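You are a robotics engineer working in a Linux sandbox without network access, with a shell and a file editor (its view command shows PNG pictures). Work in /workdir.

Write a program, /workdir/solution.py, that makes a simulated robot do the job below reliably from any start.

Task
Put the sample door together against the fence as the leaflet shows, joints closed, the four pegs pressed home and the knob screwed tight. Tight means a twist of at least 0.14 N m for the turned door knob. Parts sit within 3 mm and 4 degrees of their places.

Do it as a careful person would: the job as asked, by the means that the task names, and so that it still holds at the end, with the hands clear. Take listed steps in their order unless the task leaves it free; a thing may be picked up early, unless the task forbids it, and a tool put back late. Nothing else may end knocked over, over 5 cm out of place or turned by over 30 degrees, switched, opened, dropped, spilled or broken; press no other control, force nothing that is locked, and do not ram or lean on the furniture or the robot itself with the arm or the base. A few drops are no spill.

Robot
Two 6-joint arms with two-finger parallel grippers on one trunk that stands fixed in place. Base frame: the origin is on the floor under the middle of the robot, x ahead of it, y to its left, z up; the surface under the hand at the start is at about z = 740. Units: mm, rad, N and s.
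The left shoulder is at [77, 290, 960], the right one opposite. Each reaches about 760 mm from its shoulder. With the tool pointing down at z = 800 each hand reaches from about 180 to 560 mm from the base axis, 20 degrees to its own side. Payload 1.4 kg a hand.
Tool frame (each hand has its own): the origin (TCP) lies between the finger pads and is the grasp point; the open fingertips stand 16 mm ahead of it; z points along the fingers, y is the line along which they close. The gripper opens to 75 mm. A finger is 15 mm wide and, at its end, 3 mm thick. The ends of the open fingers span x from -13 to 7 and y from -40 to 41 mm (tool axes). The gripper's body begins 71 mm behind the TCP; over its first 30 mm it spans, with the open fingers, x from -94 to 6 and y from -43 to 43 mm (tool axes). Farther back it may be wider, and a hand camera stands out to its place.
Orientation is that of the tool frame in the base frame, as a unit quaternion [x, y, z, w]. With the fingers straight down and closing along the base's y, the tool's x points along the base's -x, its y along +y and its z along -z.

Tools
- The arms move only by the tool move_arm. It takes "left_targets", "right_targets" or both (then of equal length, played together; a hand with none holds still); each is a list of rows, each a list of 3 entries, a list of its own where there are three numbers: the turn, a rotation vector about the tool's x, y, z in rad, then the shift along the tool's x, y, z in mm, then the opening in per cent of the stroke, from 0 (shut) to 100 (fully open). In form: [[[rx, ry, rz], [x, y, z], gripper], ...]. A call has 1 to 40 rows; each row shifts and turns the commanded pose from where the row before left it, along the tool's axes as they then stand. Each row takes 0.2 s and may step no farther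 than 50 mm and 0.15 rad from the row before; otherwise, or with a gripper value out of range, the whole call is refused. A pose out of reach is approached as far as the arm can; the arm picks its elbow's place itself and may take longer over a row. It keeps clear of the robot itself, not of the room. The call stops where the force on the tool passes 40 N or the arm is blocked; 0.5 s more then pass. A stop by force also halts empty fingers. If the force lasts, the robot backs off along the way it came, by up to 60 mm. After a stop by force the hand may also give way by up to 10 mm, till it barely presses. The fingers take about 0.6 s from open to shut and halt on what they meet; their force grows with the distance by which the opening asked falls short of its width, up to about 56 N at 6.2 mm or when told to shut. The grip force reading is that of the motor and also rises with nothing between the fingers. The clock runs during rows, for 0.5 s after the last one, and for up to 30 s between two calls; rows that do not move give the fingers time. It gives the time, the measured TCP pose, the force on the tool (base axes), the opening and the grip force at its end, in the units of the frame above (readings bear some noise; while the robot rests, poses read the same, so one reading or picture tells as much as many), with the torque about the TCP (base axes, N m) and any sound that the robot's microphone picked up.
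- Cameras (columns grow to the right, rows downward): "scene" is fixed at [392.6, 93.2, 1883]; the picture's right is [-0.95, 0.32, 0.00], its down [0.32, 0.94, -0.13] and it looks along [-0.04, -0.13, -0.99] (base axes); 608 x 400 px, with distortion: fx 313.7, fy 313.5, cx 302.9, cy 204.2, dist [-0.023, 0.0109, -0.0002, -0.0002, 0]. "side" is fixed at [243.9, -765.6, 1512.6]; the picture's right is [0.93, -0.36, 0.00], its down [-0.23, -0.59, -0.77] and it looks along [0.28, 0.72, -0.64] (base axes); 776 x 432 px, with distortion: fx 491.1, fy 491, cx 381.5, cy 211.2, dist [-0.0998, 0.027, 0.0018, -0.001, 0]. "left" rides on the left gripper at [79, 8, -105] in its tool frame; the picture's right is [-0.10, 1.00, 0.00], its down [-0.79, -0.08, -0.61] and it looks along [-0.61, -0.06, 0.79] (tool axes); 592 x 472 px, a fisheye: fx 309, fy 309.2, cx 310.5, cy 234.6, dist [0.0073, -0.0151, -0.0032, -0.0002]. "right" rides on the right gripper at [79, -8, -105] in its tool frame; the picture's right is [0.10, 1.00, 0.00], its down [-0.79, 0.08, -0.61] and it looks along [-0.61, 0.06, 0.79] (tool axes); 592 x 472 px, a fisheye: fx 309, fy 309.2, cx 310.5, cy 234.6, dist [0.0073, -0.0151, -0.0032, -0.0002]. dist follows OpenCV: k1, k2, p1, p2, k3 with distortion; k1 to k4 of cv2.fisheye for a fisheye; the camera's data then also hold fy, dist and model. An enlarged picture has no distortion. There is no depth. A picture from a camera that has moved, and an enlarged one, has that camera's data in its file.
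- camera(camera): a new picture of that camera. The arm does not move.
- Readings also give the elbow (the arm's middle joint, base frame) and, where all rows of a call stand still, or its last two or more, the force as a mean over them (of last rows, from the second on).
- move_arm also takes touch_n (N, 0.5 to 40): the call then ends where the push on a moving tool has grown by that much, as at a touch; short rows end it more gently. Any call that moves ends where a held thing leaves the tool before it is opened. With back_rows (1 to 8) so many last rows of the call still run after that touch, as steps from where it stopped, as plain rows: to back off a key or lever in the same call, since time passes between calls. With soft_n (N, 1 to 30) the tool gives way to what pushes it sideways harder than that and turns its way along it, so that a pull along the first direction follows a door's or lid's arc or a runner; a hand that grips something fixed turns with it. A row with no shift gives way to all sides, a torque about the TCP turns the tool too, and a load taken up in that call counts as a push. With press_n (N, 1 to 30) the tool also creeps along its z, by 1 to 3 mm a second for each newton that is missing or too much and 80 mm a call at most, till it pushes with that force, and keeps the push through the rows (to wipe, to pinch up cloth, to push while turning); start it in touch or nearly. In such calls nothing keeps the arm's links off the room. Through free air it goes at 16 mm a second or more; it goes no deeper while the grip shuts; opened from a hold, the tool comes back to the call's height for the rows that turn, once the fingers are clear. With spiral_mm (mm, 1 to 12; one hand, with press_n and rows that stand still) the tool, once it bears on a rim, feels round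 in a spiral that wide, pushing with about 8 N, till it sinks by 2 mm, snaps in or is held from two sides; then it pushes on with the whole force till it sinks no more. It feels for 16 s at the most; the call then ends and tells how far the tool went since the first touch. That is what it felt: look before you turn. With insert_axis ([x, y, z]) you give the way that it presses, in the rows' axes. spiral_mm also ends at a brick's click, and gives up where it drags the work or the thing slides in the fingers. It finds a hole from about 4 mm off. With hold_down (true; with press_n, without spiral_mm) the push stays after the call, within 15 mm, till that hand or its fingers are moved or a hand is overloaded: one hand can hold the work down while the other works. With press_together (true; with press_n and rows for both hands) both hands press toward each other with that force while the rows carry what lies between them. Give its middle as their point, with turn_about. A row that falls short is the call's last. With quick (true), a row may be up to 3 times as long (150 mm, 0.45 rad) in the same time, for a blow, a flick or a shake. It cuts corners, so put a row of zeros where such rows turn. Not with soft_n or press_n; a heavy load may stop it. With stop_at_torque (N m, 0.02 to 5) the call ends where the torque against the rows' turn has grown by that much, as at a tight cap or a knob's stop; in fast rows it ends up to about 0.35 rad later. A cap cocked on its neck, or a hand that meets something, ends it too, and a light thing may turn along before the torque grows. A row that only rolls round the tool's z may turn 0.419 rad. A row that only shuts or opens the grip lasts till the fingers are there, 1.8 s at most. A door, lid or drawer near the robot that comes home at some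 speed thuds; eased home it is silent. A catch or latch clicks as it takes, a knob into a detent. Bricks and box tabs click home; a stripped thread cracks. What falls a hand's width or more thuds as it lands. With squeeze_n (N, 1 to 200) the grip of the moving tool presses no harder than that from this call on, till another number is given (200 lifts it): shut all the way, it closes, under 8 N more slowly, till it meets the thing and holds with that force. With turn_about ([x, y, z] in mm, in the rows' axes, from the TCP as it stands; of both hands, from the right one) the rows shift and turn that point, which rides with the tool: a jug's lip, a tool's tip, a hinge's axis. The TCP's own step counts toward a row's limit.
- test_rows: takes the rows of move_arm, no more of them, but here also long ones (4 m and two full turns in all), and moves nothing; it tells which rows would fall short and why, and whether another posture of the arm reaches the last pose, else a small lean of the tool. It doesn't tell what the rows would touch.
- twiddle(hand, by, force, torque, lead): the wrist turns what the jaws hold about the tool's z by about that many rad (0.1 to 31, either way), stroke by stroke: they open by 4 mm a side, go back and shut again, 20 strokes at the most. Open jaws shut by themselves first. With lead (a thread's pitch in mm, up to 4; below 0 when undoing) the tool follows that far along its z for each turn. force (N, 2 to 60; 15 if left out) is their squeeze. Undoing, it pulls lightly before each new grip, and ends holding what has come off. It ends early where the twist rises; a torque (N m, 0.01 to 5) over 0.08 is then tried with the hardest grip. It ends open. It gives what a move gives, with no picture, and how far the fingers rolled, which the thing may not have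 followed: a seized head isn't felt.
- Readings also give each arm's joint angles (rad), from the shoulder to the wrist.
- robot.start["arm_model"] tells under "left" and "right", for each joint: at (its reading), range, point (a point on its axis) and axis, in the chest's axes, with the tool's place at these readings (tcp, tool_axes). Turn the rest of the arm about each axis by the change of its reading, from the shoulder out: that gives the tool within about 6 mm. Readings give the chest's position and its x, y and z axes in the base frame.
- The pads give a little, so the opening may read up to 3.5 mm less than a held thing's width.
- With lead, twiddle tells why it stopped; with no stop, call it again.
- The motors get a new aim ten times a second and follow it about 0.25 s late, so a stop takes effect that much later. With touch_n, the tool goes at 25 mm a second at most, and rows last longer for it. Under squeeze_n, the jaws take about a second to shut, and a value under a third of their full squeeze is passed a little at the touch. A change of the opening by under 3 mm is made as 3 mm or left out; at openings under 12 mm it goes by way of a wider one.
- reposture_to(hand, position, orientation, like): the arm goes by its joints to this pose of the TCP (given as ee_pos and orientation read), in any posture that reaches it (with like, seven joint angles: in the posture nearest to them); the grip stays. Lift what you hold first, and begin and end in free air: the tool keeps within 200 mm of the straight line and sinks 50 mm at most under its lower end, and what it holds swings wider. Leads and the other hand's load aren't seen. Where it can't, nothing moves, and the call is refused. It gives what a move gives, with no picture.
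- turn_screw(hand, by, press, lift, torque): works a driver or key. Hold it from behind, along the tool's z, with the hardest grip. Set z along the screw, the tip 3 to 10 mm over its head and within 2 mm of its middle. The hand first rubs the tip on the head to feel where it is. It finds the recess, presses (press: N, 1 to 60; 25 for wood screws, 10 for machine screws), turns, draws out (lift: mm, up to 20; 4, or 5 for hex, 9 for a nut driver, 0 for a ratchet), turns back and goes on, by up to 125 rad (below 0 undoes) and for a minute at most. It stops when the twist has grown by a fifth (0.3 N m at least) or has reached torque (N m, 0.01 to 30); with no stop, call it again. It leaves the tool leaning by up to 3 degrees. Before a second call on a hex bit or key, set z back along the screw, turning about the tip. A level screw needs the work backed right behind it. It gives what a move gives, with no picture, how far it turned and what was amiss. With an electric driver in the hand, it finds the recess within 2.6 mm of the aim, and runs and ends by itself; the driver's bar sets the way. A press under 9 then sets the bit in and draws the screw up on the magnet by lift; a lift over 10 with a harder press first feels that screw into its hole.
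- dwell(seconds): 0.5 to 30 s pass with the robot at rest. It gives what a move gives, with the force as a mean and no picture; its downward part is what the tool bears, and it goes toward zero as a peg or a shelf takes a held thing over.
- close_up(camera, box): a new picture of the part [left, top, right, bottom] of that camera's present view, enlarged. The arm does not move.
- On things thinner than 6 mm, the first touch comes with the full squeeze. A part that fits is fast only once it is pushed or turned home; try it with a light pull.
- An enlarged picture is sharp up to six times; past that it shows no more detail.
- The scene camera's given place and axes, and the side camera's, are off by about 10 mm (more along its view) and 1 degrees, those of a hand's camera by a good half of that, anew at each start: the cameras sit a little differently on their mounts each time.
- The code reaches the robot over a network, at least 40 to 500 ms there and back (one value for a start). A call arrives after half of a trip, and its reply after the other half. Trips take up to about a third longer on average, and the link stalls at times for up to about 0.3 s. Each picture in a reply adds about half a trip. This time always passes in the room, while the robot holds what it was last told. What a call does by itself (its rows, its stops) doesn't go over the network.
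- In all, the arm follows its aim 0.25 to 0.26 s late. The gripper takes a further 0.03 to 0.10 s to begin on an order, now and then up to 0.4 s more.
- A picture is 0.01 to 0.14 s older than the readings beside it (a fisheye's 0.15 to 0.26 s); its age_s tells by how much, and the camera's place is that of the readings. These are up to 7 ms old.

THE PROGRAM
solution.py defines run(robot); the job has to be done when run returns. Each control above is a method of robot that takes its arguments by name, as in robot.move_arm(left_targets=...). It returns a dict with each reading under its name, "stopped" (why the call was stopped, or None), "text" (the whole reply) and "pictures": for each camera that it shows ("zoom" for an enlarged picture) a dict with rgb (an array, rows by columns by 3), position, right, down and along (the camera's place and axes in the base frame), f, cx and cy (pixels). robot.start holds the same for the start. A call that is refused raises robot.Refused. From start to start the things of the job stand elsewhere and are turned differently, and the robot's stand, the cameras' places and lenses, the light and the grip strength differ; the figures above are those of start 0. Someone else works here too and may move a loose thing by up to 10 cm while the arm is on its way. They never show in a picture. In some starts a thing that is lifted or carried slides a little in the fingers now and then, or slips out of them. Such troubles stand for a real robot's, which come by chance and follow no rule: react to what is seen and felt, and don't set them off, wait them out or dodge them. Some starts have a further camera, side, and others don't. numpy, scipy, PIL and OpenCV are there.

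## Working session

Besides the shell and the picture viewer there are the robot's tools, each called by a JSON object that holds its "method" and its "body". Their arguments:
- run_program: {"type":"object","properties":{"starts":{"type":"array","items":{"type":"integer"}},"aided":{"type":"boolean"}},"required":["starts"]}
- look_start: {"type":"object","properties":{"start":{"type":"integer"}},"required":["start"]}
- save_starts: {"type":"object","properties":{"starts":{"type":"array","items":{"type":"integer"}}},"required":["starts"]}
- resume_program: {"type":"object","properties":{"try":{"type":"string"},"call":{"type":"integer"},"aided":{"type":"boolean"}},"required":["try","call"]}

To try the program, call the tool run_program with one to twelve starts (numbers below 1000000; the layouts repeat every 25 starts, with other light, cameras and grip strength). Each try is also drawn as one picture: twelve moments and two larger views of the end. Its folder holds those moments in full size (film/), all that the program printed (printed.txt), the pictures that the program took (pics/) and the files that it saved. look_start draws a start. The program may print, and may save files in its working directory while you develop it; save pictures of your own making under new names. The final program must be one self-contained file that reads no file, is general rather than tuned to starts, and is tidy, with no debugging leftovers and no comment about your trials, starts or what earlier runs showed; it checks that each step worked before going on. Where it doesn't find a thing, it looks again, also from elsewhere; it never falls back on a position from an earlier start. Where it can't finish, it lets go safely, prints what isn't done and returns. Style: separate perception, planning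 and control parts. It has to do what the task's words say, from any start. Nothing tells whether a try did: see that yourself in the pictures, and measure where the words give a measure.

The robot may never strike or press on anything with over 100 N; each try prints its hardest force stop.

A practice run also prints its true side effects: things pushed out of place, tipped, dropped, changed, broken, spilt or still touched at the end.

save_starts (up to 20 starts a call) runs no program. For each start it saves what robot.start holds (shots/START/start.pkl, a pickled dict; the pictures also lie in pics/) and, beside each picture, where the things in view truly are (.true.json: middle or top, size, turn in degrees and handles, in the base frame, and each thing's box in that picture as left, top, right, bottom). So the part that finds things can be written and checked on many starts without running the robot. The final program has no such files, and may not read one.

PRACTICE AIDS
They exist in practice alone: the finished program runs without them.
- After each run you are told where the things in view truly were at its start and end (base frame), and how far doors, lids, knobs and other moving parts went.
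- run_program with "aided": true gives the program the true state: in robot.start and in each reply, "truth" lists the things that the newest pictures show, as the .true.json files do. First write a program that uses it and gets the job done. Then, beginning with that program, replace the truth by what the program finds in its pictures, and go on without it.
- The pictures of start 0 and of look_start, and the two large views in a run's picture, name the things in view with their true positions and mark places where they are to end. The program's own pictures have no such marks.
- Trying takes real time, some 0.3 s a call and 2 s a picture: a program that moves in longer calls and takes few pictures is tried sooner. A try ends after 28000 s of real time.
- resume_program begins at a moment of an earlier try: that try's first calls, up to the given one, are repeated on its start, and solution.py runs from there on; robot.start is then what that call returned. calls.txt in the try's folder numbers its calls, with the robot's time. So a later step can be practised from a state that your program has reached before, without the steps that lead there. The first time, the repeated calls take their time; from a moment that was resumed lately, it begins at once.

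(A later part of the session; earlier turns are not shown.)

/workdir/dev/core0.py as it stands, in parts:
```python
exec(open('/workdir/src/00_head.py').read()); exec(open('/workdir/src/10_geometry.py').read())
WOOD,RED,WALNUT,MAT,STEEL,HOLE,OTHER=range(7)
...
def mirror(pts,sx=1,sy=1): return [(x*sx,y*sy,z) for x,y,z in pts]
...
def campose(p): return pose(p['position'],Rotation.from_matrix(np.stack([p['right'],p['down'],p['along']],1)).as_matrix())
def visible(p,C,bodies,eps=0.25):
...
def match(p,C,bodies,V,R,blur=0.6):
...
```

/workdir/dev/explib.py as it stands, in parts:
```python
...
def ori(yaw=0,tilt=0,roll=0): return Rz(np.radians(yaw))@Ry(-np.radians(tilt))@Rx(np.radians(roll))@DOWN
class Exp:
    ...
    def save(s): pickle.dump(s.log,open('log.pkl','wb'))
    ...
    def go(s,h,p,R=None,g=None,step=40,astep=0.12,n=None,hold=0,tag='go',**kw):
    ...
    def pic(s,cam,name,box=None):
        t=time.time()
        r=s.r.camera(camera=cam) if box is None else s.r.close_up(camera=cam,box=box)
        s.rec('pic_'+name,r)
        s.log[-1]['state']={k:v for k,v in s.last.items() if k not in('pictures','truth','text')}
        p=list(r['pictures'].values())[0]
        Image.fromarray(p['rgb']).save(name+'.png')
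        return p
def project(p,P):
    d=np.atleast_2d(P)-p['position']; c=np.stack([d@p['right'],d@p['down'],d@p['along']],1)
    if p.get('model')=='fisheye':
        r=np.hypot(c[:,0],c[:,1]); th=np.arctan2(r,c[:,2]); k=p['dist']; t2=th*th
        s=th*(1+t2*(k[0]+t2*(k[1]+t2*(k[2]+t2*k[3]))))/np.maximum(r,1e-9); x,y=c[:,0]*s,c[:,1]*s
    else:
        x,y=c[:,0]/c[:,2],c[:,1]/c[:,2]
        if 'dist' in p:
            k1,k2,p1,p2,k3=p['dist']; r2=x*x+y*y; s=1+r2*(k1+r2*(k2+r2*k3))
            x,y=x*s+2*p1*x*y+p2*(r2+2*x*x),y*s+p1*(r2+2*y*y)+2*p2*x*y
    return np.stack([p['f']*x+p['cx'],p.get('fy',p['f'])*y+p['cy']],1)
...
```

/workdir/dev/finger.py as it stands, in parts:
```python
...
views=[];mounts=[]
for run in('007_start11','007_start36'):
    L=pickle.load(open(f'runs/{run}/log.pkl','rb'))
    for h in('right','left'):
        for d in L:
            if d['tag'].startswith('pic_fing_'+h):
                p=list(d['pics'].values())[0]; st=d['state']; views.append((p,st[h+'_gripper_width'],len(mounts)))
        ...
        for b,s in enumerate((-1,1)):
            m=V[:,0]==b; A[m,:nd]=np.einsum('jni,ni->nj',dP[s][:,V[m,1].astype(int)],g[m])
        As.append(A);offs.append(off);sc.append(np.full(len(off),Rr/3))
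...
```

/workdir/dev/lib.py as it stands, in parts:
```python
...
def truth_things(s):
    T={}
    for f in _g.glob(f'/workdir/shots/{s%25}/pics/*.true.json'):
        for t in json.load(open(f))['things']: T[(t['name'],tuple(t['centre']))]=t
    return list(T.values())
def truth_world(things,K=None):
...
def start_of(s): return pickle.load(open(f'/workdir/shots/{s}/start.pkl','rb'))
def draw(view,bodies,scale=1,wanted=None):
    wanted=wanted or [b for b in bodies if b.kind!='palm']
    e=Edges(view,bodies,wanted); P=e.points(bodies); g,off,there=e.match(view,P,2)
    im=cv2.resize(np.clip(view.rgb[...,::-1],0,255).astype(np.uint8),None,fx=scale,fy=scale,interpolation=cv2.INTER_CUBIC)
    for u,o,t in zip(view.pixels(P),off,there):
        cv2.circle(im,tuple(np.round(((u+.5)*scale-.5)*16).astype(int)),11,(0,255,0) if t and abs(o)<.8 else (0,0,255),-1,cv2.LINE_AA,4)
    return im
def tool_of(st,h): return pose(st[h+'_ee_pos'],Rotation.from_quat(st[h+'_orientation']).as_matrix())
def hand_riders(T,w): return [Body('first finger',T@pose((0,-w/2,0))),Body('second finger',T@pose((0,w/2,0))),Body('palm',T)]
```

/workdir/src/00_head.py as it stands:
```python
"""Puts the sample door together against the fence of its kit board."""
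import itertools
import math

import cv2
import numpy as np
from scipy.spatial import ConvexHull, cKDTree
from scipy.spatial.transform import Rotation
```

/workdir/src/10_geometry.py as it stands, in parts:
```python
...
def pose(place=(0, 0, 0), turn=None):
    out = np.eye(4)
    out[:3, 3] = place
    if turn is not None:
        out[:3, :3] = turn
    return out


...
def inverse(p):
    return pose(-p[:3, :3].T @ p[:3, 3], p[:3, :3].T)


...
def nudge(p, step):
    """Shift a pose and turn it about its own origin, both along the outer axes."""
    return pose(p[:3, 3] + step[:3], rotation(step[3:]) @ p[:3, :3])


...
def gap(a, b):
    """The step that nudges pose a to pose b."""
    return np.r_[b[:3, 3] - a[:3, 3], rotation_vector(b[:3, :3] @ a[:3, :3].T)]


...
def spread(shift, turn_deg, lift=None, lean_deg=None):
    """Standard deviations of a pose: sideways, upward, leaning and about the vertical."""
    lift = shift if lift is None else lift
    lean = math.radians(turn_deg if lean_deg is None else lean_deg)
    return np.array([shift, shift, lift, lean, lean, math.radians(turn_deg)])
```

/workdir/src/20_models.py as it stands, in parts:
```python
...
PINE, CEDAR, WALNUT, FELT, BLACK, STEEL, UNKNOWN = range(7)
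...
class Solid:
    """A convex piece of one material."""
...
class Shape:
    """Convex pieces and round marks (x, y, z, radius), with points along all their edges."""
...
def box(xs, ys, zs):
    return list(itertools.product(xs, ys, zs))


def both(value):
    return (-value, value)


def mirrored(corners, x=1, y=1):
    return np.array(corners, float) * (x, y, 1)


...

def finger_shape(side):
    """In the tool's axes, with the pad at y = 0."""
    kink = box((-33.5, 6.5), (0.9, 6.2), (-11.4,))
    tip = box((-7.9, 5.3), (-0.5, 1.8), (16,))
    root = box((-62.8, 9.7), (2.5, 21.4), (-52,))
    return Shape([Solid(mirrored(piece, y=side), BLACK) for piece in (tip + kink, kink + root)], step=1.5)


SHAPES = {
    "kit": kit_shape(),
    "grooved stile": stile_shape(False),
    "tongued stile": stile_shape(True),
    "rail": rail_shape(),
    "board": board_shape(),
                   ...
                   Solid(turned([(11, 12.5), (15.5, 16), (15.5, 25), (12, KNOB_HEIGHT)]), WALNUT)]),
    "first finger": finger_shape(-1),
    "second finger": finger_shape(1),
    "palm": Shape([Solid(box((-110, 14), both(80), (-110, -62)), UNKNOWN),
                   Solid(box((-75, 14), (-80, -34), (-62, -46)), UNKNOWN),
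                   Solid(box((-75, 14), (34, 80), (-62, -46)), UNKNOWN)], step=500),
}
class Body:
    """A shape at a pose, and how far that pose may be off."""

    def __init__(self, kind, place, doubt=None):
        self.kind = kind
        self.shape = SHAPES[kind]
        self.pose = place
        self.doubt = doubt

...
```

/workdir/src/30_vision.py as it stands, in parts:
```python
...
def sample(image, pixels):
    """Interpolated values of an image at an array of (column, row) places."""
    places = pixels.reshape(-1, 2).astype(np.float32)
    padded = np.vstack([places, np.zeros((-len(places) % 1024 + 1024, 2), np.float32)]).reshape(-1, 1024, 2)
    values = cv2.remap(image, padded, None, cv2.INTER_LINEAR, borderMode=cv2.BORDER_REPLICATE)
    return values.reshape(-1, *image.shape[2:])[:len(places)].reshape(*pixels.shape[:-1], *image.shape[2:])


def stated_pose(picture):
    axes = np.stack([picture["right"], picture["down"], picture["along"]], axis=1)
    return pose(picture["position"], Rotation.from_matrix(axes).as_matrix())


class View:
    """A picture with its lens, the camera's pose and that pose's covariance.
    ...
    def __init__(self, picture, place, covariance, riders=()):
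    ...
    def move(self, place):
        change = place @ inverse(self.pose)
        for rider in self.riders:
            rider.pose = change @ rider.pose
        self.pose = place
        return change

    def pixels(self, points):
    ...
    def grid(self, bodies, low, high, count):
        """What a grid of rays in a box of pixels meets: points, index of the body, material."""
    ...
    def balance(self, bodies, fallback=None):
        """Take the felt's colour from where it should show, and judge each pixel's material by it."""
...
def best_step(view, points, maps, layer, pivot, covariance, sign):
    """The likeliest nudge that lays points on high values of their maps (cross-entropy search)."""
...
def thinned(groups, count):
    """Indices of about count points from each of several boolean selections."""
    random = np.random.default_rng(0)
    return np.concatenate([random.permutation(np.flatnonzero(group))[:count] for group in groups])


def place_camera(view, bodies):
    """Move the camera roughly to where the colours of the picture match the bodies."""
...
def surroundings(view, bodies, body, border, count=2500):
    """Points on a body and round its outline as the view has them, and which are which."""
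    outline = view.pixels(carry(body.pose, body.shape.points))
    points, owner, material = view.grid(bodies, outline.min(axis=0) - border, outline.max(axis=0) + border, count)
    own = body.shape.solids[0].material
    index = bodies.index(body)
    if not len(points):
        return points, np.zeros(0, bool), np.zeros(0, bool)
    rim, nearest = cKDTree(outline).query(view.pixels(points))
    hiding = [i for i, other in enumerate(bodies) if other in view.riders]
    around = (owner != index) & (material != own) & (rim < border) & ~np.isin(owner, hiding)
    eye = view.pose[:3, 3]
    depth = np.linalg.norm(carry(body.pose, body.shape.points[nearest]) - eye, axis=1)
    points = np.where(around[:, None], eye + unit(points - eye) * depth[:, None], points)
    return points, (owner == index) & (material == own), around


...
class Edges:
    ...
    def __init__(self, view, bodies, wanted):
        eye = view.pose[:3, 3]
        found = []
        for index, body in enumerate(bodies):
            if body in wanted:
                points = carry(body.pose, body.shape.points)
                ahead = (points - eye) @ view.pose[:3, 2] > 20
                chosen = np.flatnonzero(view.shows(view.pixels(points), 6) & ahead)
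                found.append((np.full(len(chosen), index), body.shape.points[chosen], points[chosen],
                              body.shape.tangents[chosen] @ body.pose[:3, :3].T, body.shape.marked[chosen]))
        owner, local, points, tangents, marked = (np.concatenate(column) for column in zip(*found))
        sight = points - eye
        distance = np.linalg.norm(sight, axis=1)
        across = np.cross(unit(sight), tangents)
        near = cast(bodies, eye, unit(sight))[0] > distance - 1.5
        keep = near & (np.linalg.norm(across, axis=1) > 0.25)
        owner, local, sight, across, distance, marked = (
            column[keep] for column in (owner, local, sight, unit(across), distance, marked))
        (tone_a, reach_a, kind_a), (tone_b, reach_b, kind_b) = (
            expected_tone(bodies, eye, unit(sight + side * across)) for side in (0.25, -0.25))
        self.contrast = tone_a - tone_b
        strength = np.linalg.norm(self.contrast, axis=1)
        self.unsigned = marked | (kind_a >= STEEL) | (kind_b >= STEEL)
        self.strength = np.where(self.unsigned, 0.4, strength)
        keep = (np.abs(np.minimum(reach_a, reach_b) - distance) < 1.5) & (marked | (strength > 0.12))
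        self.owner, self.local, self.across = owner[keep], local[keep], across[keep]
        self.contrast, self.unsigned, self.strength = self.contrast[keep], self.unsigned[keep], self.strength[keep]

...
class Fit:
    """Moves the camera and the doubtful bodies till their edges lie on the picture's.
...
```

View /tmp/m1.png

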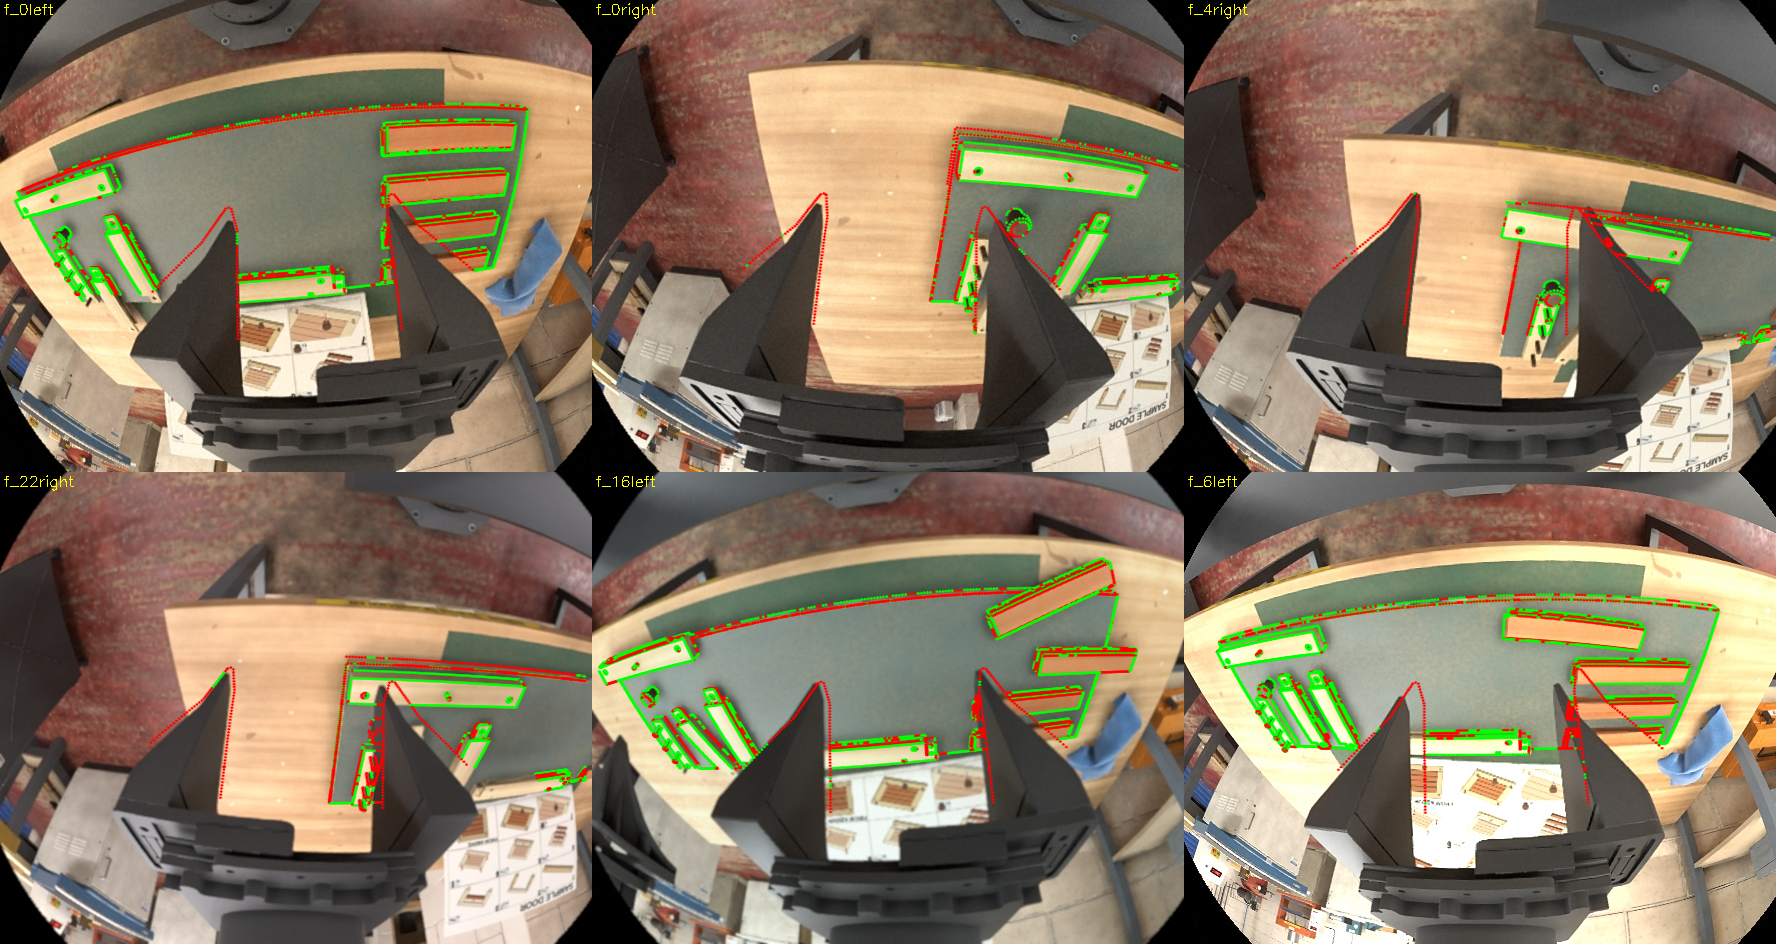

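```bash
cd /workdir; python3 - <<'E'
import re
p='src/20_models.py'; s=open(p).read()
s=s.replace('''def finger_shape(side):
    """In the tool's axes, with the pad at y = 0."""
    kink = box((-33.5, 6.5), (0.9, 6.2), (-11.4,))
    tip = box((-7.9, 5.3), (-0.5, 1.8), (16,))
    root = box((-62.8, 9.7), (2.5, 21.4), (-52,))
    return Shape([Solid(mirrored(piece, y=side), BLACK) for piece in (tip + kink, kink + root)], step=1.5)
''','''@functools.lru_cache(maxsize=None)
def finger_shape(opening):
    """Both fingers, in the tool's frame."""
    tip = box((-7.9, 5.3), (-0.5, 1.8), (16,))
    kink = box((-33.5, 6.5), (0.9, 6.2), (-11.4,))
    root = box((-62.8, 9.7), (2.5, 21.4), (-52,))
    return Shape([Solid(mirrored(np.add(piece, (0, opening / 2, 0)), y=side), BLACK)
                  for piece in (tip + kink, kink + root) for side in both(1)], step=1.5)
''')
s=s.replace('''    "first finger": finger_shape(-1),
    "second finger": finger_shape(1),
''','')
s=s.replace('''    "palm": Shape([Solid(box((-110, 14), both(80), (-110, -62)), UNKNOWN),
                   Solid(box((-75, 14), (-80, -34), (-62, -46)), UNKNOWN),
                   Solid(box((-75, 14), (34, 80), (-62, -46)), UNKNOWN)], step=500),''','''    "palm": Shape([Solid(box((-110, 14), both(70), (-110, -54)), BLACK)], step=500),''')
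s=s.replace('''    def __init__(self, kind, place, doubt=None):
        self.kind = kind
        self.shape = SHAPES[kind]''','''    def __init__(self, kind, place, doubt=None, shape=None):
        self.kind = kind
        self.shape = shape or SHAPES[kind]''')
open(p,'w').write(s)
p='src/30_vision.py'; s=open(p).read()
s=s.replace('''        self.unsigned = marked | (kind_a >= STEEL) | (kind_b >= STEEL)
''','''        self.unsigned = marked | ((np.maximum(kind_a, kind_b) >= STEEL) & (kind_a != BLACK) & (kind_b != BLACK))
''')
s=s.replace('''(marked | (strength > 0.12))
''','''(marked | (strength > 0.12))
        keep &= (kind_a != BLACK) | (kind_b != BLACK)
''')
s=s.replace("if other in view.riders]\n    around","if other.kind in (\"fingers\", \"palm\")]\n    around")
s+='''

def hand_bodies(tool, opening):
    return [Body("fingers", tool, shape=finger_shape(round(opening * 4) / 4)), Body("palm", tool)]


def fit_mount(picture, mount, covariance, opening, felt):
    """Where a hand's camera truly sits in the tool's frame, judged by the outline of the fingers."""
    view = View(picture, mount, covariance)
    bodies = hand_bodies(np.eye(4), opening)
    view.balance([], felt)
    points, inside, around = surroundings(view, bodies, bodies[0], 22, 9000)
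    chosen = thinned([inside, around], 600)
    maps = [1 - view.belief[BLACK], view.belief[BLACK]]
    view.move(nudge(mount, best_step(view, points[chosen], maps, inside[chosen].astype(int),
                                     mount[:3, 3], covariance, -1)))
    return view, Fit(view, bodies, bodies[:1], {view: mount})
'''
open(p,'w').write(s)
p='src/00_head.py'; s=open(p).read().replace('import itertools','import functools\nimport itertools'); open(p,'w').write(s)
p='dev/lib.py'; s=open(p).read(); s=re.sub(r'def hand_riders.*\n','',s); open(p,'w').write(s)
E
cat > /tmp/a.py <<'E'
import sys; sys.path.insert(0,'/workdir/dev')
from lib import *
G=[]
for s in range(25):
  st=start_of(s)
  for h in('left','right'):
    K,B=truth_world(truth_things(s)); p=st['pictures'][h]; t0=time.time()
    C=inverse(K)@stated_pose(p); T=inverse(K)@tool_of(st,h); w=st[h+'_gripper_width']; R=hand_bodies(T,w); M=inverse(T)@C
    v=View(p,C,np.diag(spread(14,3)**2),R); A=B+R; v.balance(A)
    vm,fm=fit_mount(p,M,np.diag(spread(6,.6)**2),w,v.felt); g=gap(M,vm.pose); G.append(g)
    for r in R: r.pose=C@inverse(vm.pose)
    place_camera(v,A); f=Fit(v,A,B,{v:C}); v.balance(A)
    P,ow,ma=v.grid(A,np.zeros(2),v.size,20000); ok=(np.abs(P[:,2]-18)<.1); t=sample(v.tone,v.pixels(P))-v.felt
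    print(s,h[0],g[:3],np.degrees(g[3:]),round(fm.share,2),round(f.share,2),'felt',v.felt,'pine',np.median(t[ok&(ma==PINE)],0),np.median(t[ok&(ma==CEDAR)],0) if h=='left' else '')
    cv2.imwrite(f'/tmp/f_{s}{h}.png',draw(v,A))
G=np.array(G); G[:,3:]*=57.3
for k in(0,1): print(G[k::2].mean(0),G[k::2].std(0))
print(np.sqrt(np.diag(fm.covariance))*[1,1,1,57,57,57])
E
python3 /tmp/a.py 2>&1 | cut -c1-170
```

```text
0 l [7.8  0.66 1.15] [-0.17 -0.42  0.09] 0.74 0.6 felt [4.82 0.14 0.  ] pine [0.49 0.28 0.14] [0.1  0.76 0.44]
0 r [-3.05 -0.86 16.58] [ 0.37 -0.42 -0.09] 0.71 0.65 felt [ 4.72  0.08 -0.04] pine [0.55 0.3  0.17] 
1 l [-6.79  6.39  1.16] [ 0.05 -0.29 -0.33] 0.5 0.59 felt [4.87 0.17 0.03] pine [0.48 0.27 0.14] [0.09 0.77 0.45]
1 r [-5.97  0.51  7.23] [ 0.16 -0.98 -0.14] 0.74 0.64 felt [ 4.69  0.12 -0.02] pine [0.52 0.32 0.17] 
2 l [ 9.41 -0.39 -5.49] [-0.19 -0.75  0.06] 0.76 0.67 felt [ 4.69  0.05 -0.04] pine [0.53 0.28 0.15] [0.12 0.77 0.45]
2 r [-1.07 -2.54 11.61] [-0.22 -0.78  0.37] 0.78 0.61 felt [ 4.6   0.11 -0.02] pine [0.52 0.33 0.18] 
3 l [-0.25  3.53  8.03] [-0.11 -0.27 -0.16] 0.72 0.65 felt [ 4.7   0.09 -0.02] pine [0.48 0.3  0.17] [0.14 0.76 0.45]
3 r [-9.91  8.94 12.83] [ 0.03 -0.34 -0.36] 0.63 0.64 felt [4.52 0.21 0.04] pine [0.54 0.32 0.18] 
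4 l [-4.12 -3.26  4.74] [ 0.2  -0.38  0.01] 0.64 0.66 felt [ 4.77  0.03 -0.04] pine [0.48 0.27 0.15] [0.08 0.76 0.45]
4 r [-2.95 -3.16  8.26] [-0.13 -0.76  0.29] 0.79 0.61 felt [ 4.79  0.08 -0.04] pine [0.52 0.31 0.17] 
5 l [ 3.56  7.56 -6.1 ] [-0.03 -0.27 -0.22] 0.59 0.67 felt [ 4.93  0.04 -0.05] pine [0.45 0.25 0.13] [0.14 0.73 0.43]
5 r [-9.49  5.31 15.47] [-0.03 -0.67 -0.05] 0.71 0.61 felt [ 4.67  0.07 -0.04] pine [0.56 0.29 0.16] 
6 l [ 8.94  9.61 -0.91] [-0.11 -0.18 -0.18] 0.64 0.67 felt [ 5.13  0.07 -0.03] pine [0.35 0.14 0.04] [0.1  0.63 0.33]
6 r [-0.84  3.27  4.8 ] [-0.12 -0.98  0.01] 0.83 0.68 felt [ 4.77  0.09 -0.04] pine [0.48 0.29 0.16] 
7 l [  8.83   0.96 -10.45] [-0.33 -0.55  0.08] 0.76 0.64 felt [ 4.98  0.11 -0.03] pine [0.45 0.15 0.05] [0.13 0.74 0.43]
7 r [-2.37 -1.8   5.98] [ 0.02 -0.23 -0.  ] 0.59 0.64 felt [ 4.83  0.14 -0.02] pine [0.57 0.23 0.1 ] 
8 l [ 7.16  4.01 -9.01] [-0.31 -0.86 -0.08] 0.86 0.68 felt [ 4.64 -0.   -0.06] pine [0.59 0.3  0.17] [0.13 0.77 0.46]
8 r [-8.7  -1.9  18.18] [ 0.02 -0.6   0.24] 0.72 0.63 felt [ 4.57  0.01 -0.07] pine [0.64 0.32 0.18] 
9 l [ 0.21 -1.85  2.41] [-0.42 -0.67  0.28] 0.78 0.66 felt [4.77 0.2  0.02] pine [0.55 0.24 0.13] [0.11 0.75 0.44]
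9 r [-6.85 -2.2   3.9 ] [ 0.28 -0.78 -0.1 ] 0.76 0.62 felt [ 4.65  0.   -0.07] pine [0.57 0.32 0.18] 
10 l [1.62 2.19 0.02] [-0.47 -0.63  0.02] 0.8 0.59 felt [ 4.58  0.06 -0.04] pine [0.51 0.29 0.16] [0.13 0.76 0.45]
10 r [-2.81  4.32 12.83] [ 0.18 -0.98 -0.18] 0.8 0.6 felt [ 4.66  0.07 -0.05] pine [0.57 0.31 0.17] 
11 l [2.79 3.37 8.27] [ 0.09 -0.36 -0.28] 0.66 0.66 felt [ 4.55  0.05 -0.04] pine [0.51 0.32 0.17] [0.13 0.78 0.47]
11 r [ 1.88 -3.68 10.58] [ 0.21 -0.47  0.24] 0.78 0.67 felt [ 4.47 -0.09 -0.12] pine [0.57 0.34 0.18] 
12 l [ 9.48  1.27 -4.03] [-0.18 -0.63 -0.25] 0.91 0.56 felt [4.73 0.13 0.01] pine [0.48 0.28 0.15] [0.09 0.75 0.45]
12 r [0.61 0.71 4.01] [-0.23 -0.77  0.1 ] 0.81 0.58 felt [ 4.61  0.1  -0.03] pine [0.5  0.29 0.16] 
13 l [-2.84 -0.37  6.21] [-0.18 -0.61  0.  ] 0.7 0.64 felt [ 4.94 -0.01 -0.07] pine [0.48 0.29 0.15] [0.11 0.77 0.46]
13 r [-5.6   0.16  6.06] [ 0.45 -0.71 -0.26] 0.77 0.57 felt [ 4.46  0.03 -0.05] pine [0.57 0.34 0.18] 
14 l [-2.6  -0.93 -3.04] [-0.08 -0.57 -0.03] 0.7 0.69 felt [ 4.66  0.06 -0.07] pine [0.59 0.29 0.16] [0.07 0.78 0.45]
14 r [ 6.42 -0.99  1.9 ] [ 0.08 -0.7  -0.03] 0.88 0.58 felt [4.71 0.19 0.01] pine [0.44 0.32 0.17] 
15 l [ 0.3  -5.19  1.32] [-0.04 -0.88  0.16] 0.79 0.67 felt [ 4.75  0.11 -0.  ] pine [0.48 0.29 0.16] [0.12 0.78 0.45]
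15 r [-5.15 -2.63 13.54] [ 0.25 -0.56 -0.08] 0.78 0.63 felt [ 4.52  0.1  -0.02] pine [0.48 0.33 0.18] 
16 l [1.82 2.41 2.02] [-0.14 -0.55 -0.11] 0.65 0.55 felt [ 4.89 -0.01 -0.08] pine [0.52 0.23 0.12] [0.11 0.74 0.43]
16 r [-3.53  5.93  8.57] [-0.17 -0.46 -0.  ] 0.74 0.65 felt [ 4.92  0.05 -0.05] pine [0.51 0.26 0.13] 
17 l [  6.71   1.52 -10.24] [-0.37 -0.56  0.06] 0.74 0.63 felt [ 4.82  0.   -0.05] pine [0.53 0.3  0.16] [0.16 0.77 0.45]
17 r [12.98 -2.19  0.5 ] [ 0.12 -0.55  0.26] 0.86 0.55 felt [ 4.77 -0.01 -0.05] pine [0.59 0.31 0.17] 
18 l [-1.65 -0.53  5.3 ] [-0.31 -0.52  0.12] 0.75 0.62 felt [4.91 0.09 0.  ] pine [0.47 0.25 0.13] [0.11 0.74 0.43]
18 r [-3.01  0.82 -2.61] [-0.22 -0.8   0.09] 0.79 0.67 felt [4.71 0.14 0.01] pine [0.49 0.28 0.15] 
19 l [ 5.63 -1.27  1.26] [-0.07 -0.9  -0.1 ] 0.87 0.67 felt [ 4.68  0.07 -0.01] pine [0.55 0.28 0.14] [0.11 0.76 0.44]
19 r [-4.7  -4.01  3.31] [ 0.11 -0.77  0.03] 0.73 0.64 felt [ 4.74  0.08 -0.04] pine [0.58 0.3  0.16] 
20 l [ 4.23  5.67 -2.82] [-0.5  -0.18 -0.04] 0.72 0.64 felt [4.6  0.15 0.01] pine [0.54 0.27 0.15] [0.09 0.75 0.44]
20 r [-1.75  2.05 -1.24] [-0.19 -0.43  0.07] 0.62 0.61 felt [ 4.61  0.11 -0.04] pine [0.56 0.31 0.17] 
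21 l [1.07 1.62 1.73] [ 0.14 -0.45 -0.24] 0.62 0.67 felt [ 4.69  0.01 -0.07] pine [0.51 0.28 0.16] [0.16 0.76 0.45]
21 r [-2.61  1.84  4.75] [-0.13 -0.8   0.02] 0.81 0.63 felt [ 4.64 -0.   -0.09] pine [0.52 0.31 0.17] 
22 l [ 3.42 -0.49  0.38] [ 0.15 -0.69 -0.3 ] 0.77 0.64 felt [ 4.8   0.04 -0.04] pine [0.49 0.29 0.15] [0.12 0.76 0.44]
22 r [ 7.36  2.72 -2.51] [-0.23 -0.77  0.05] 0.79 0.57 felt [ 4.72  0.06 -0.02] pine [0.51 0.31 0.17] 
23 l [0.39 0.17 3.15] [-0.12 -0.62 -0.05] 0.67 0.65 felt [ 4.65  0.05 -0.04] pine [0.58 0.29 0.16] [0.1  0.75 0.45]
23 r [ 0.9  -5.29  1.05] [-0.11 -0.87  0.34] 0.84 0.67 felt [ 4.69  0.07 -0.03] pine [0.52 0.31 0.17] 
24 l [-1.79 -2.33  5.36] [-0.08 -0.76  0.03] 0.79 0.64 felt [ 4.97 -0.01 -0.08] pine [0.51 0.2  0.1 ] [0.07 0.75 0.44]
24 r [ 1.42 -4.7   6.15] [ 0.06 -0.68  0.23] 0.82 0.63 felt [ 4.62  0.05 -0.05] pine [0.57 0.31 0.17] 
[ 2.53  1.37  0.02 -0.14 -0.54 -0.06] [4.5  3.37 5.2  0.19 0.21 0.15]
[-1.95  0.03  6.87  0.02 -0.67  0.04] [5.16 3.52 5.78 0.19 0.19 0.18]
[0.57 1.09 0.59 0.24 0.34 0.4 ]
```

```bash
cd /workdir; cat > dev/finger2.py <<'E'
import sys,pickle; sys.path.insert(0,'dev')
import lib, core0
from core0 import *
core0.gmask=lambda p: np.zeros(p['rgb'].shape[:2],np.uint8)
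np.set_printoptions(precision=2,suppress=True,linewidth=200)
D=dict(xa=-7.9,x0=5.3,t0=1.8,zk=-11.4,xb=-33.5,t1=6.2,zc=-52,xc=-62.8,t2=21.4,x2=9.7,yb=2.5,y0=-.5,yk=.9,x1=6.5)
def fm(d,s):
    g=type('o',(),d)
    k=[(x,y,g.zk) for x in(g.xb,g.x1) for y in(g.yk,g.t1)]
    A=[(x,y,16) for x in(g.xa,g.x0) for y in(g.y0,g.t0)]+k; B=k+[(x,y,g.zc) for x in(g.xc,g.x2) for y in(g.yb,g.t2)]
    return dict(s=[(mirror(A,1,s),OTHER-1),(mirror(B,1,s),OTHER-1)],d=[])
views=[];mounts=[];M0=[]
def addm(p,st,h):
    M=inverse(lib.tool_of(st,h))@campose(p); v,f=lib.fit_mount(p,M,np.diag(spread(6,.6)**2),st[h+'_gripper_width'],np.array([4.7,.07,-.04])); M0.append(M); mounts.append(v.pose)
for run in('007_start11','007_start36'):
    L=pickle.load(open(f'runs/{run}/log.pkl','rb'))
    for h in('right','left'):
        addm(L[0]['pics'][h],L[0],h)
        for d in L:
            if d['tag'].startswith('pic_fing_'+h):
                p=list(d['pics'].values())[0]; st=d['state']; views.append((p,st[h+'_gripper_width'],len(mounts)-1,inverse(M0[-1])@inverse(lib.tool_of(st,h))@campose(p)))
for s in range(25):
    st=lib.start_of(s)
    for h in('left','right'): addm(st['pictures'][h],st,h); views.append((st['pictures'][h],st[h+'_gripper_width'],len(mounts)-1,np.eye(4)))
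names=list(D); nd=len(names); nm=len(mounts)
for rnd,R in enumerate((4,3,3,2,2,1.5,1.5)):
    S={s:Shape(fm(D,s),1.) for s in(-1,1)}
    dP={s:np.array([(S[s].points(fm({**D,n:D[n]+.01},s))[0]-S[s].p)/.01 for n in names]) for s in S}
    N=nd+6*nm; blocks=[]
    for p,w,mi,Z in views:
        C=mounts[mi]@Z; B=[(S[s],pose((0,s*w/2,0))) for s in(-1,1)]; Rr=R*(1 if p.get('model') else 2.5)
        V=visible(p,C,B); V=V[V[:,2]!=V[:,3]]; P,g,off,ok=match(p,C,B,V,Rr); ok&=P[:,2]>-48; V,P,g,off=V[ok],P[ok],g[ok],off[ok]
        A=np.zeros((len(V),nd+6)); A[:,nd:]=-np.hstack([g,np.cross(P-C[:3,3],g)])
        for b,s in enumerate((-1,1)):
            m=V[:,0]==b; A[m,:nd]=np.einsum('jni,ni->nj',dP[s][:,V[m,1].astype(int)],g[m])
        blocks.append((np.r_[np.arange(nd),nd+6*mi+np.arange(6)],A,off,Rr/3))
    sig=np.r_[np.full(nd,3.),np.tile(spread(5,.4),nm)]; sig[names.index('zc')]=.01; pri=np.r_[np.zeros(nd),np.concatenate([gap(a,b) for a,b in zip(M0,mounts)])]; x=np.zeros(N)
    for it in range(6):
        H=np.diag(sig**-2.); b=-pri/sig**2; rs=[]
        for ix,A,off,sc in blocks:
            r=off-A@x[ix]; w=1/(1+(r/sc)**2)**2/2; H[np.ix_(ix,ix)]+=A.T@(A*w[:,None]); b[ix]+=A.T@(w*off); rs.append(r)
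        x=np.linalg.solve(H,b)
    for j,n in enumerate(names): D[n]+=x[j]
    mounts=[nudge(m,x[nd+6*i:][:6]) for i,m in enumerate(mounts)]
    print(np.median(np.abs(np.concatenate(rs))),{k:round(float(v),2) for k,v in D.items()})
G=np.array([gap(a,b) for a,b in zip(M0,mounts)])*[1,1,1,57.3,57.3,57.3]; print(G[:4])
for k in(0,1): print(G[4+k::2].mean(0),G[4+k::2].std(0))
print(np.std([m[:3,3] for m in M0[4::2]],0))
ims=[]
for p,w,mi,Z in(views[1],views[5],views[20]):
    p=dict(p,rgb=np.clip(p['rgb']*1.8,0,255).astype(np.uint8)); ims.append(draw(p,mounts[mi]@Z,[(S[s],pose((0,s*w/2,0))) for s in(-1,1)])[:472])
cv2.imwrite('/tmp/m1.png',np.hstack(ims))
E
python3 dev/finger2.py
```

```text
0.21630951641605473 {'xa': -8.13, 'x0': 4.68, 't0': 2.03, 'zk': -12.32, 'xb': -33.16, 't1': 6.25, 'zc': -52.0, 'xc': -62.87, 't2': 21.65, 'x2': 6.88, 'yb': 1.7, 'y0': -0.52, 'yk': 0.54, 'x1': 5.8}
0.21199682507040835 {'xa': -8.15, 'x0': 4.61, 't0': 2.02, 'zk': -12.33, 'xb': -33.09, 't1': 6.15, 'zc': -52.0, 'xc': -65.86, 't2': 21.54, 'x2': 6.86, 'yb': 2.38, 'y0': -0.5, 'yk': 0.51, 'x1': 5.8}
0.213344078026385 {'xa': -8.39, 'x0': 4.36, 't0': 2.02, 'zk': -12.33, 'xb': -33.1, 't1': 6.13, 'zc': -52.0, 'xc': -63.16, 't2': 21.47, 'x2': 6.67, 'yb': 1.68, 'y0': -0.51, 'yk': 0.46, 'x1': 5.57}
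0.20500543158551815 {'xa': -8.34, 'x0': 4.47, 't0': 2.05, 'zk': -12.52, 'xb': -32.7, 't1': 6.03, 'zc': -52.0, 'xc': -65.52, 't2': 21.29, 'x2': 6.94, 'yb': 2.33, 'y0': -0.46, 'yk': 0.4, 'x1': 5.85}
0.2041312274405838 {'xa': -8.46, 'x0': 4.34, 't0': 2.07, 'zk': -12.59, 'xb': -32.57, 't1': 6.01, 'zc': -52.0, 'xc': -64.64, 't2': 21.17, 'x2': 6.94, 'yb': 2.11, 'y0': -0.45, 'yk': 0.36, 'x1': 5.79}
0.19943308854239594 {'xa': -8.69, 'x0': 4.19, 't0': 2.13, 'zk': -12.92, 'xb': -32.24, 't1': 5.94, 'zc': -52.0, 'xc': -62.93, 't2': 20.98, 'x2': 7.0, 'yb': 1.73, 'y0': -0.38, 'yk': 0.27, 'x1': 5.86}
0.19819609580139588 {'xa': -8.64, 'x0': 4.25, 't0': 2.17, 'zk': -12.99, 'xb': -31.91, 't1': 5.94, 'zc': -52.0, 'xc': -64.07, 't2': 20.97, 'x2': 7.1, 'yb': 2.04, 'y0': -0.36, 'yk': 0.22, 'x1': 5.99}
[[ 31.37  -1.16  12.12   0.44   0.48  -0.5 ]
 [ -1.15   1.29   4.73  -0.36   1.21  -1.1 ]
 [ -9.83   4.41   1.03   0.32   0.86   0.13]
 [  0.87  -2.68 -11.7   -0.61   0.6   -0.39]]
[ 1.21  1.11 -1.72 -0.3  -0.04 -0.07] [4.35 3.19 5.39 0.29 0.26 0.18]
[-2.01  0.32  5.4   0.09 -0.06 -0.05] [8.66 3.52 6.07 0.28 0.29 0.2 ]
[0.62 0.72 0.83]
```

```bash
cd /workdir; python3 - <<'E'
p='dev/finger2.py'; s=open(p).read()
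s=s.replace("def addm(p,st,h):\n    M=inverse(lib.tool_of(st,h))@campose(p); v,f=lib.fit_mount(p,M,np.diag(spread(6,.6)**2),st[h+'_gripper_width'],np.array([4.7,.07,-.04]));",
"def addm(p,st,h,s=11):\n    K,B=lib.truth_world(lib.truth_things(s)); v=lib.View(p,inverse(K)@campose(p),None); v.balance(B+lib.hand_bodies(inverse(K)@lib.tool_of(st,h),75))\n    M=inverse(lib.tool_of(st,h))@campose(p); v,f=lib.fit_mount(p,M,np.diag(spread(6,.6)**2),st[h+'_gripper_width'],v.felt);")
s=s.replace("addm(st['pictures'][h],st,h);","addm(st['pictures'][h],st,h,s);").replace("(4,3,3,2,2,1.5,1.5)","(4,3,3,2,2)+(1.5,)*14")
s=s.replace("D=dict(xa=-7.9,x0=5.3,t0=1.8,zk=-11.4,xb=-33.5,t1=6.2,zc=-52,xc=-62.8,t2=21.4,x2=9.7,yb=2.5,y0=-.5,yk=.9,x1=6.5)","D=dict(xa=-8.6,x0=4.25,t0=2.2,zk=-13,xb=-31.9,t1=5.9,zc=-52,xc=-64,t2=21,x2=7.1,yb=2,y0=-.3,yk=.2,x1=6)")
s=s.replace("    print(np.median","    if rnd%3==0: print(np.median")
open(p,'w').write(s)
E
python3 dev/finger2.py
```

```text
0.23867728195322613 {'xa': -6.82, 'x0': 6.07, 't0': 2.05, 'zk': -11.79, 'xb': -32.22, 't1': 6.69, 'zc': -52.0, 'xc': -65.26, 't2': 20.16, 'x2': 9.31, 'yb': 2.44, 'y0': -0.58, 'yk': 0.71, 'x1': 6.62}
0.20472597396954773 {'xa': -6.46, 'x0': 6.33, 't0': 1.94, 'zk': -11.96, 'xb': -31.1, 't1': 6.19, 'zc': -52.0, 'xc': -62.02, 't2': 21.96, 'x2': 8.11, 'yb': 1.82, 'y0': -0.56, 'yk': 0.44, 'x1': 7.25}
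0.19126726859737753 {'xa': -6.17, 'x0': 6.56, 't0': 1.88, 'zk': -11.65, 'xb': -30.44, 't1': 6.31, 'zc': -52.0, 'xc': -66.7, 't2': 22.9, 'x2': 7.39, 'yb': 2.97, 'y0': -0.61, 'yk': 0.36, 'x1': 7.2}
0.19036887132673724 {'xa': -6.19, 'x0': 6.51, 't0': 1.87, 'zk': -11.48, 'xb': -30.09, 't1': 6.31, 'zc': -52.0, 'xc': -67.5, 't2': 22.98, 'x2': 7.25, 'yb': 3.16, 'y0': -0.62, 'yk': 0.28, 'x1': 7.08}
0.18810116649118921 {'xa': -6.16, 'x0': 6.51, 't0': 1.87, 'zk': -11.42, 'xb': -29.82, 't1': 6.3, 'zc': -52.0, 'xc': -67.47, 't2': 22.98, 'x2': 7.24, 'yb': 3.15, 'y0': -0.62, 'yk': 0.23, 'x1': 7.07}
0.18689935204872135 {'xa': -6.15, 'x0': 6.51, 't0': 1.86, 'zk': -11.37, 'xb': -29.64, 't1': 6.3, 'zc': -52.0, 'xc': -67.53, 't2': 23.0, 'x2': 7.23, 'yb': 3.16, 'y0': -0.63, 'yk': 0.19, 'x1': 7.06}
0.18545043212682857 {'xa': -6.14, 'x0': 6.51, 't0': 1.86, 'zk': -11.35, 'xb': -29.52, 't1': 6.29, 'zc': -52.0, 'xc': -67.55, 't2': 23.0, 'x2': 7.23, 'yb': 3.16, 'y0': -0.63, 'yk': 0.16, 'x1': 7.06}
[[ 1.41 -2.03  8.97  0.54  0.45  1.12]
 [ 2.79  2.4   7.2  -0.03  0.08 -0.73]
 [-7.14  4.12  3.04  0.19  0.34  0.1 ]
 [ 3.87 -2.36 -9.26 -0.45 -0.07 -0.38]]
[ 2.31  1.1  -0.92 -0.2  -0.01 -0.1 ] [4.26 3.2  5.37 0.27 0.26 0.2 ]
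[-2.36 -0.09  5.76 -0.04  0.   -0.  ] [4.97 3.52 5.89 0.28 0.26 0.23]
[0.62 0.72 0.83]
```

```bash
cd /workdir; python3 - <<'E'
p='src/20_models.py'; s=open(p).read()
s=s.replace('''box((-7.9, 5.3), (-0.5, 1.8), (16,))''','box((-6.1, 6.5), (-0.6, 1.9), (16,))').replace('box((-33.5, 6.5), (0.9, 6.2), (-11.4,))','box((-29.5, 7.1), (0.2, 6.3), (-11.4,))').replace('box((-62.8, 9.7), (2.5, 21.4), (-52,))','box((-67.5, 7.2), (3.2, 23), (-52,))')
open(p,'w').write(s)
import sys; sys.path.insert(0,'dev')
from lib import *
for s in range(0,25,2):
    p=start_of(s)['pictures']['scene']; L=[t for t in truth_things(s) if 'leaf' in t['name']]; k=[t for t in truth_things(s) if 'kit' in t['name']][0]['centre']
    print(s,p['position'],p['right'],p['along'],p['f'],p['rgb'].shape,[(np.array(t['centre'])-k,t['size'],t['yaw']) for t in L])
print({t['name'] for s in range(25) for t in truth_things(s)})
E
cat > solution.py <<'E'
import sys,os
sys.path.insert(0,'/workdir/dev')
from explib import *
from kin import *
def run(robot):
    e=Exp(robot)
    def park(h):
        s=1 if h=='left' else -1; a=np.radians(60)
        e.go(h,[60+240*np.cos(a),s*(300+240*np.sin(a)),1000],ori(s*60,0),hold=2)
    park('left'); park('right')
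    p=e.pic('scene','scene'); T=e.log[-1]['truth']; k=[t for t in T if 'kit' in t['name']][0]['centre']
    for i,y in enumerate((-310,0,310)):
        u=project(p,np.array([[k[0]+a,k[1]+y+b,760] for a in(-230,190) for b in(-190,190)])); lo,hi=u.min(0),u.max(0)
        e.pic('scene',f'zoom{i}',[int(max(lo[0],0)),int(max(lo[1],0)),int(min(hi[0],p['rgb'].shape[1])),int(min(hi[1],p['rgb'].shape[0]))])
    for h,s in(('right',-1),('left',1)):
        e.go(h,[k[0]-110,k[1]+s*60,900],ori(-s*20,0),hold=4); e.pic(h,'mid_'+h)
        for i,t in enumerate(T):
            if t['name'] not in('tenoned rail','tongued board','tongued stile') or s*(t['centre'][1]-k[1])<0: continue
            if t['name']=='tongued board' and t['yaw']==-90 and t['centre'][0]-k[0]>-80: continue
            c=np.array(t['centre']); d=c[:2]-[60,s*300]; r=np.hypot(*d); yaw=np.degrees(np.arctan2(d[1],d[0])); tilt=np.clip((r-400)/4,0,40)
            R=ori(yaw,tilt); e.go(h,c-R[:,2]*85,R,hold=4); e.pic(h,f'part{i}')
        park(h)
    e.save()
E
```

```text
0 [ 392.6   93.2 1883. ] [-0.95  0.32  0.  ] [-0.04 -0.13 -0.99] 313.7 (400, 608, 3) []
2 [ 210.2  182.6 1828.9] [-0.76 -0.64  0.  ] [ 0.24 -0.28 -0.93] 419.0 (400, 608, 3) []
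4 [  20.   303.3 2139.5] [-0.63 -0.78  0.  ] [ 0.32 -0.26 -0.91] 526.0 (400, 608, 3) []
6 [  79.9  208.6 2165.7] [-0.64 -0.77  0.  ] [ 0.27 -0.22 -0.94] 526.0 (400, 608, 3) []
8 [ 145.    98.1 1818.9] [-0.63 -0.77  0.  ] [ 0.32 -0.26 -0.91] 477.9 (400, 608, 3) []
10 [ 569.7 -129.1 1880.4] [0.66 0.75 0.  ] [-0.09  0.08 -0.99] 411.0 (400, 608, 3) []
12 [ 191.3   66.6 1866.5] [-0.3  -0.95  0.  ] [ 0.27 -0.08 -0.96] 482.9 (400, 608, 3) []
14 [ 258.8  252.5 1813.7] [-0.86 -0.51  0.  ] [ 0.2  -0.33 -0.92] 389.6 (400, 608, 3) []
16 [ 644.8  -18.4 1835.5] [-0.1   0.99  0.  ] [-0.31 -0.03 -0.95] 456.9 (400, 608, 3) []
18 [ 256.7   12.2 1863.8] [-0.2  -0.98  0.  ] [ 0.21 -0.04 -0.98] 459.2 (400, 608, 3) []
20 [ 624.1 -303.8 1800.2] [0.69 0.73 0.  ] [-0.23  0.22 -0.95] 410.3 (400, 608, 3) []
22 [ 246.1  -42.5 1886.1] [-0.11 -0.99  0.  ] [ 0.16 -0.02 -0.99] 433.3 (400, 608, 3) []
24 [ 555.6 -110.1 2201.3] [0.18 0.98 0.  ] [-0.13  0.02 -0.99] 526.0 (400, 608, 3) []
{'turned door knob', 'grooved stile', 'tongued stile', 'tongued board', 'walnut peg', 'sample door kit board', 'tenoned rail'}
```

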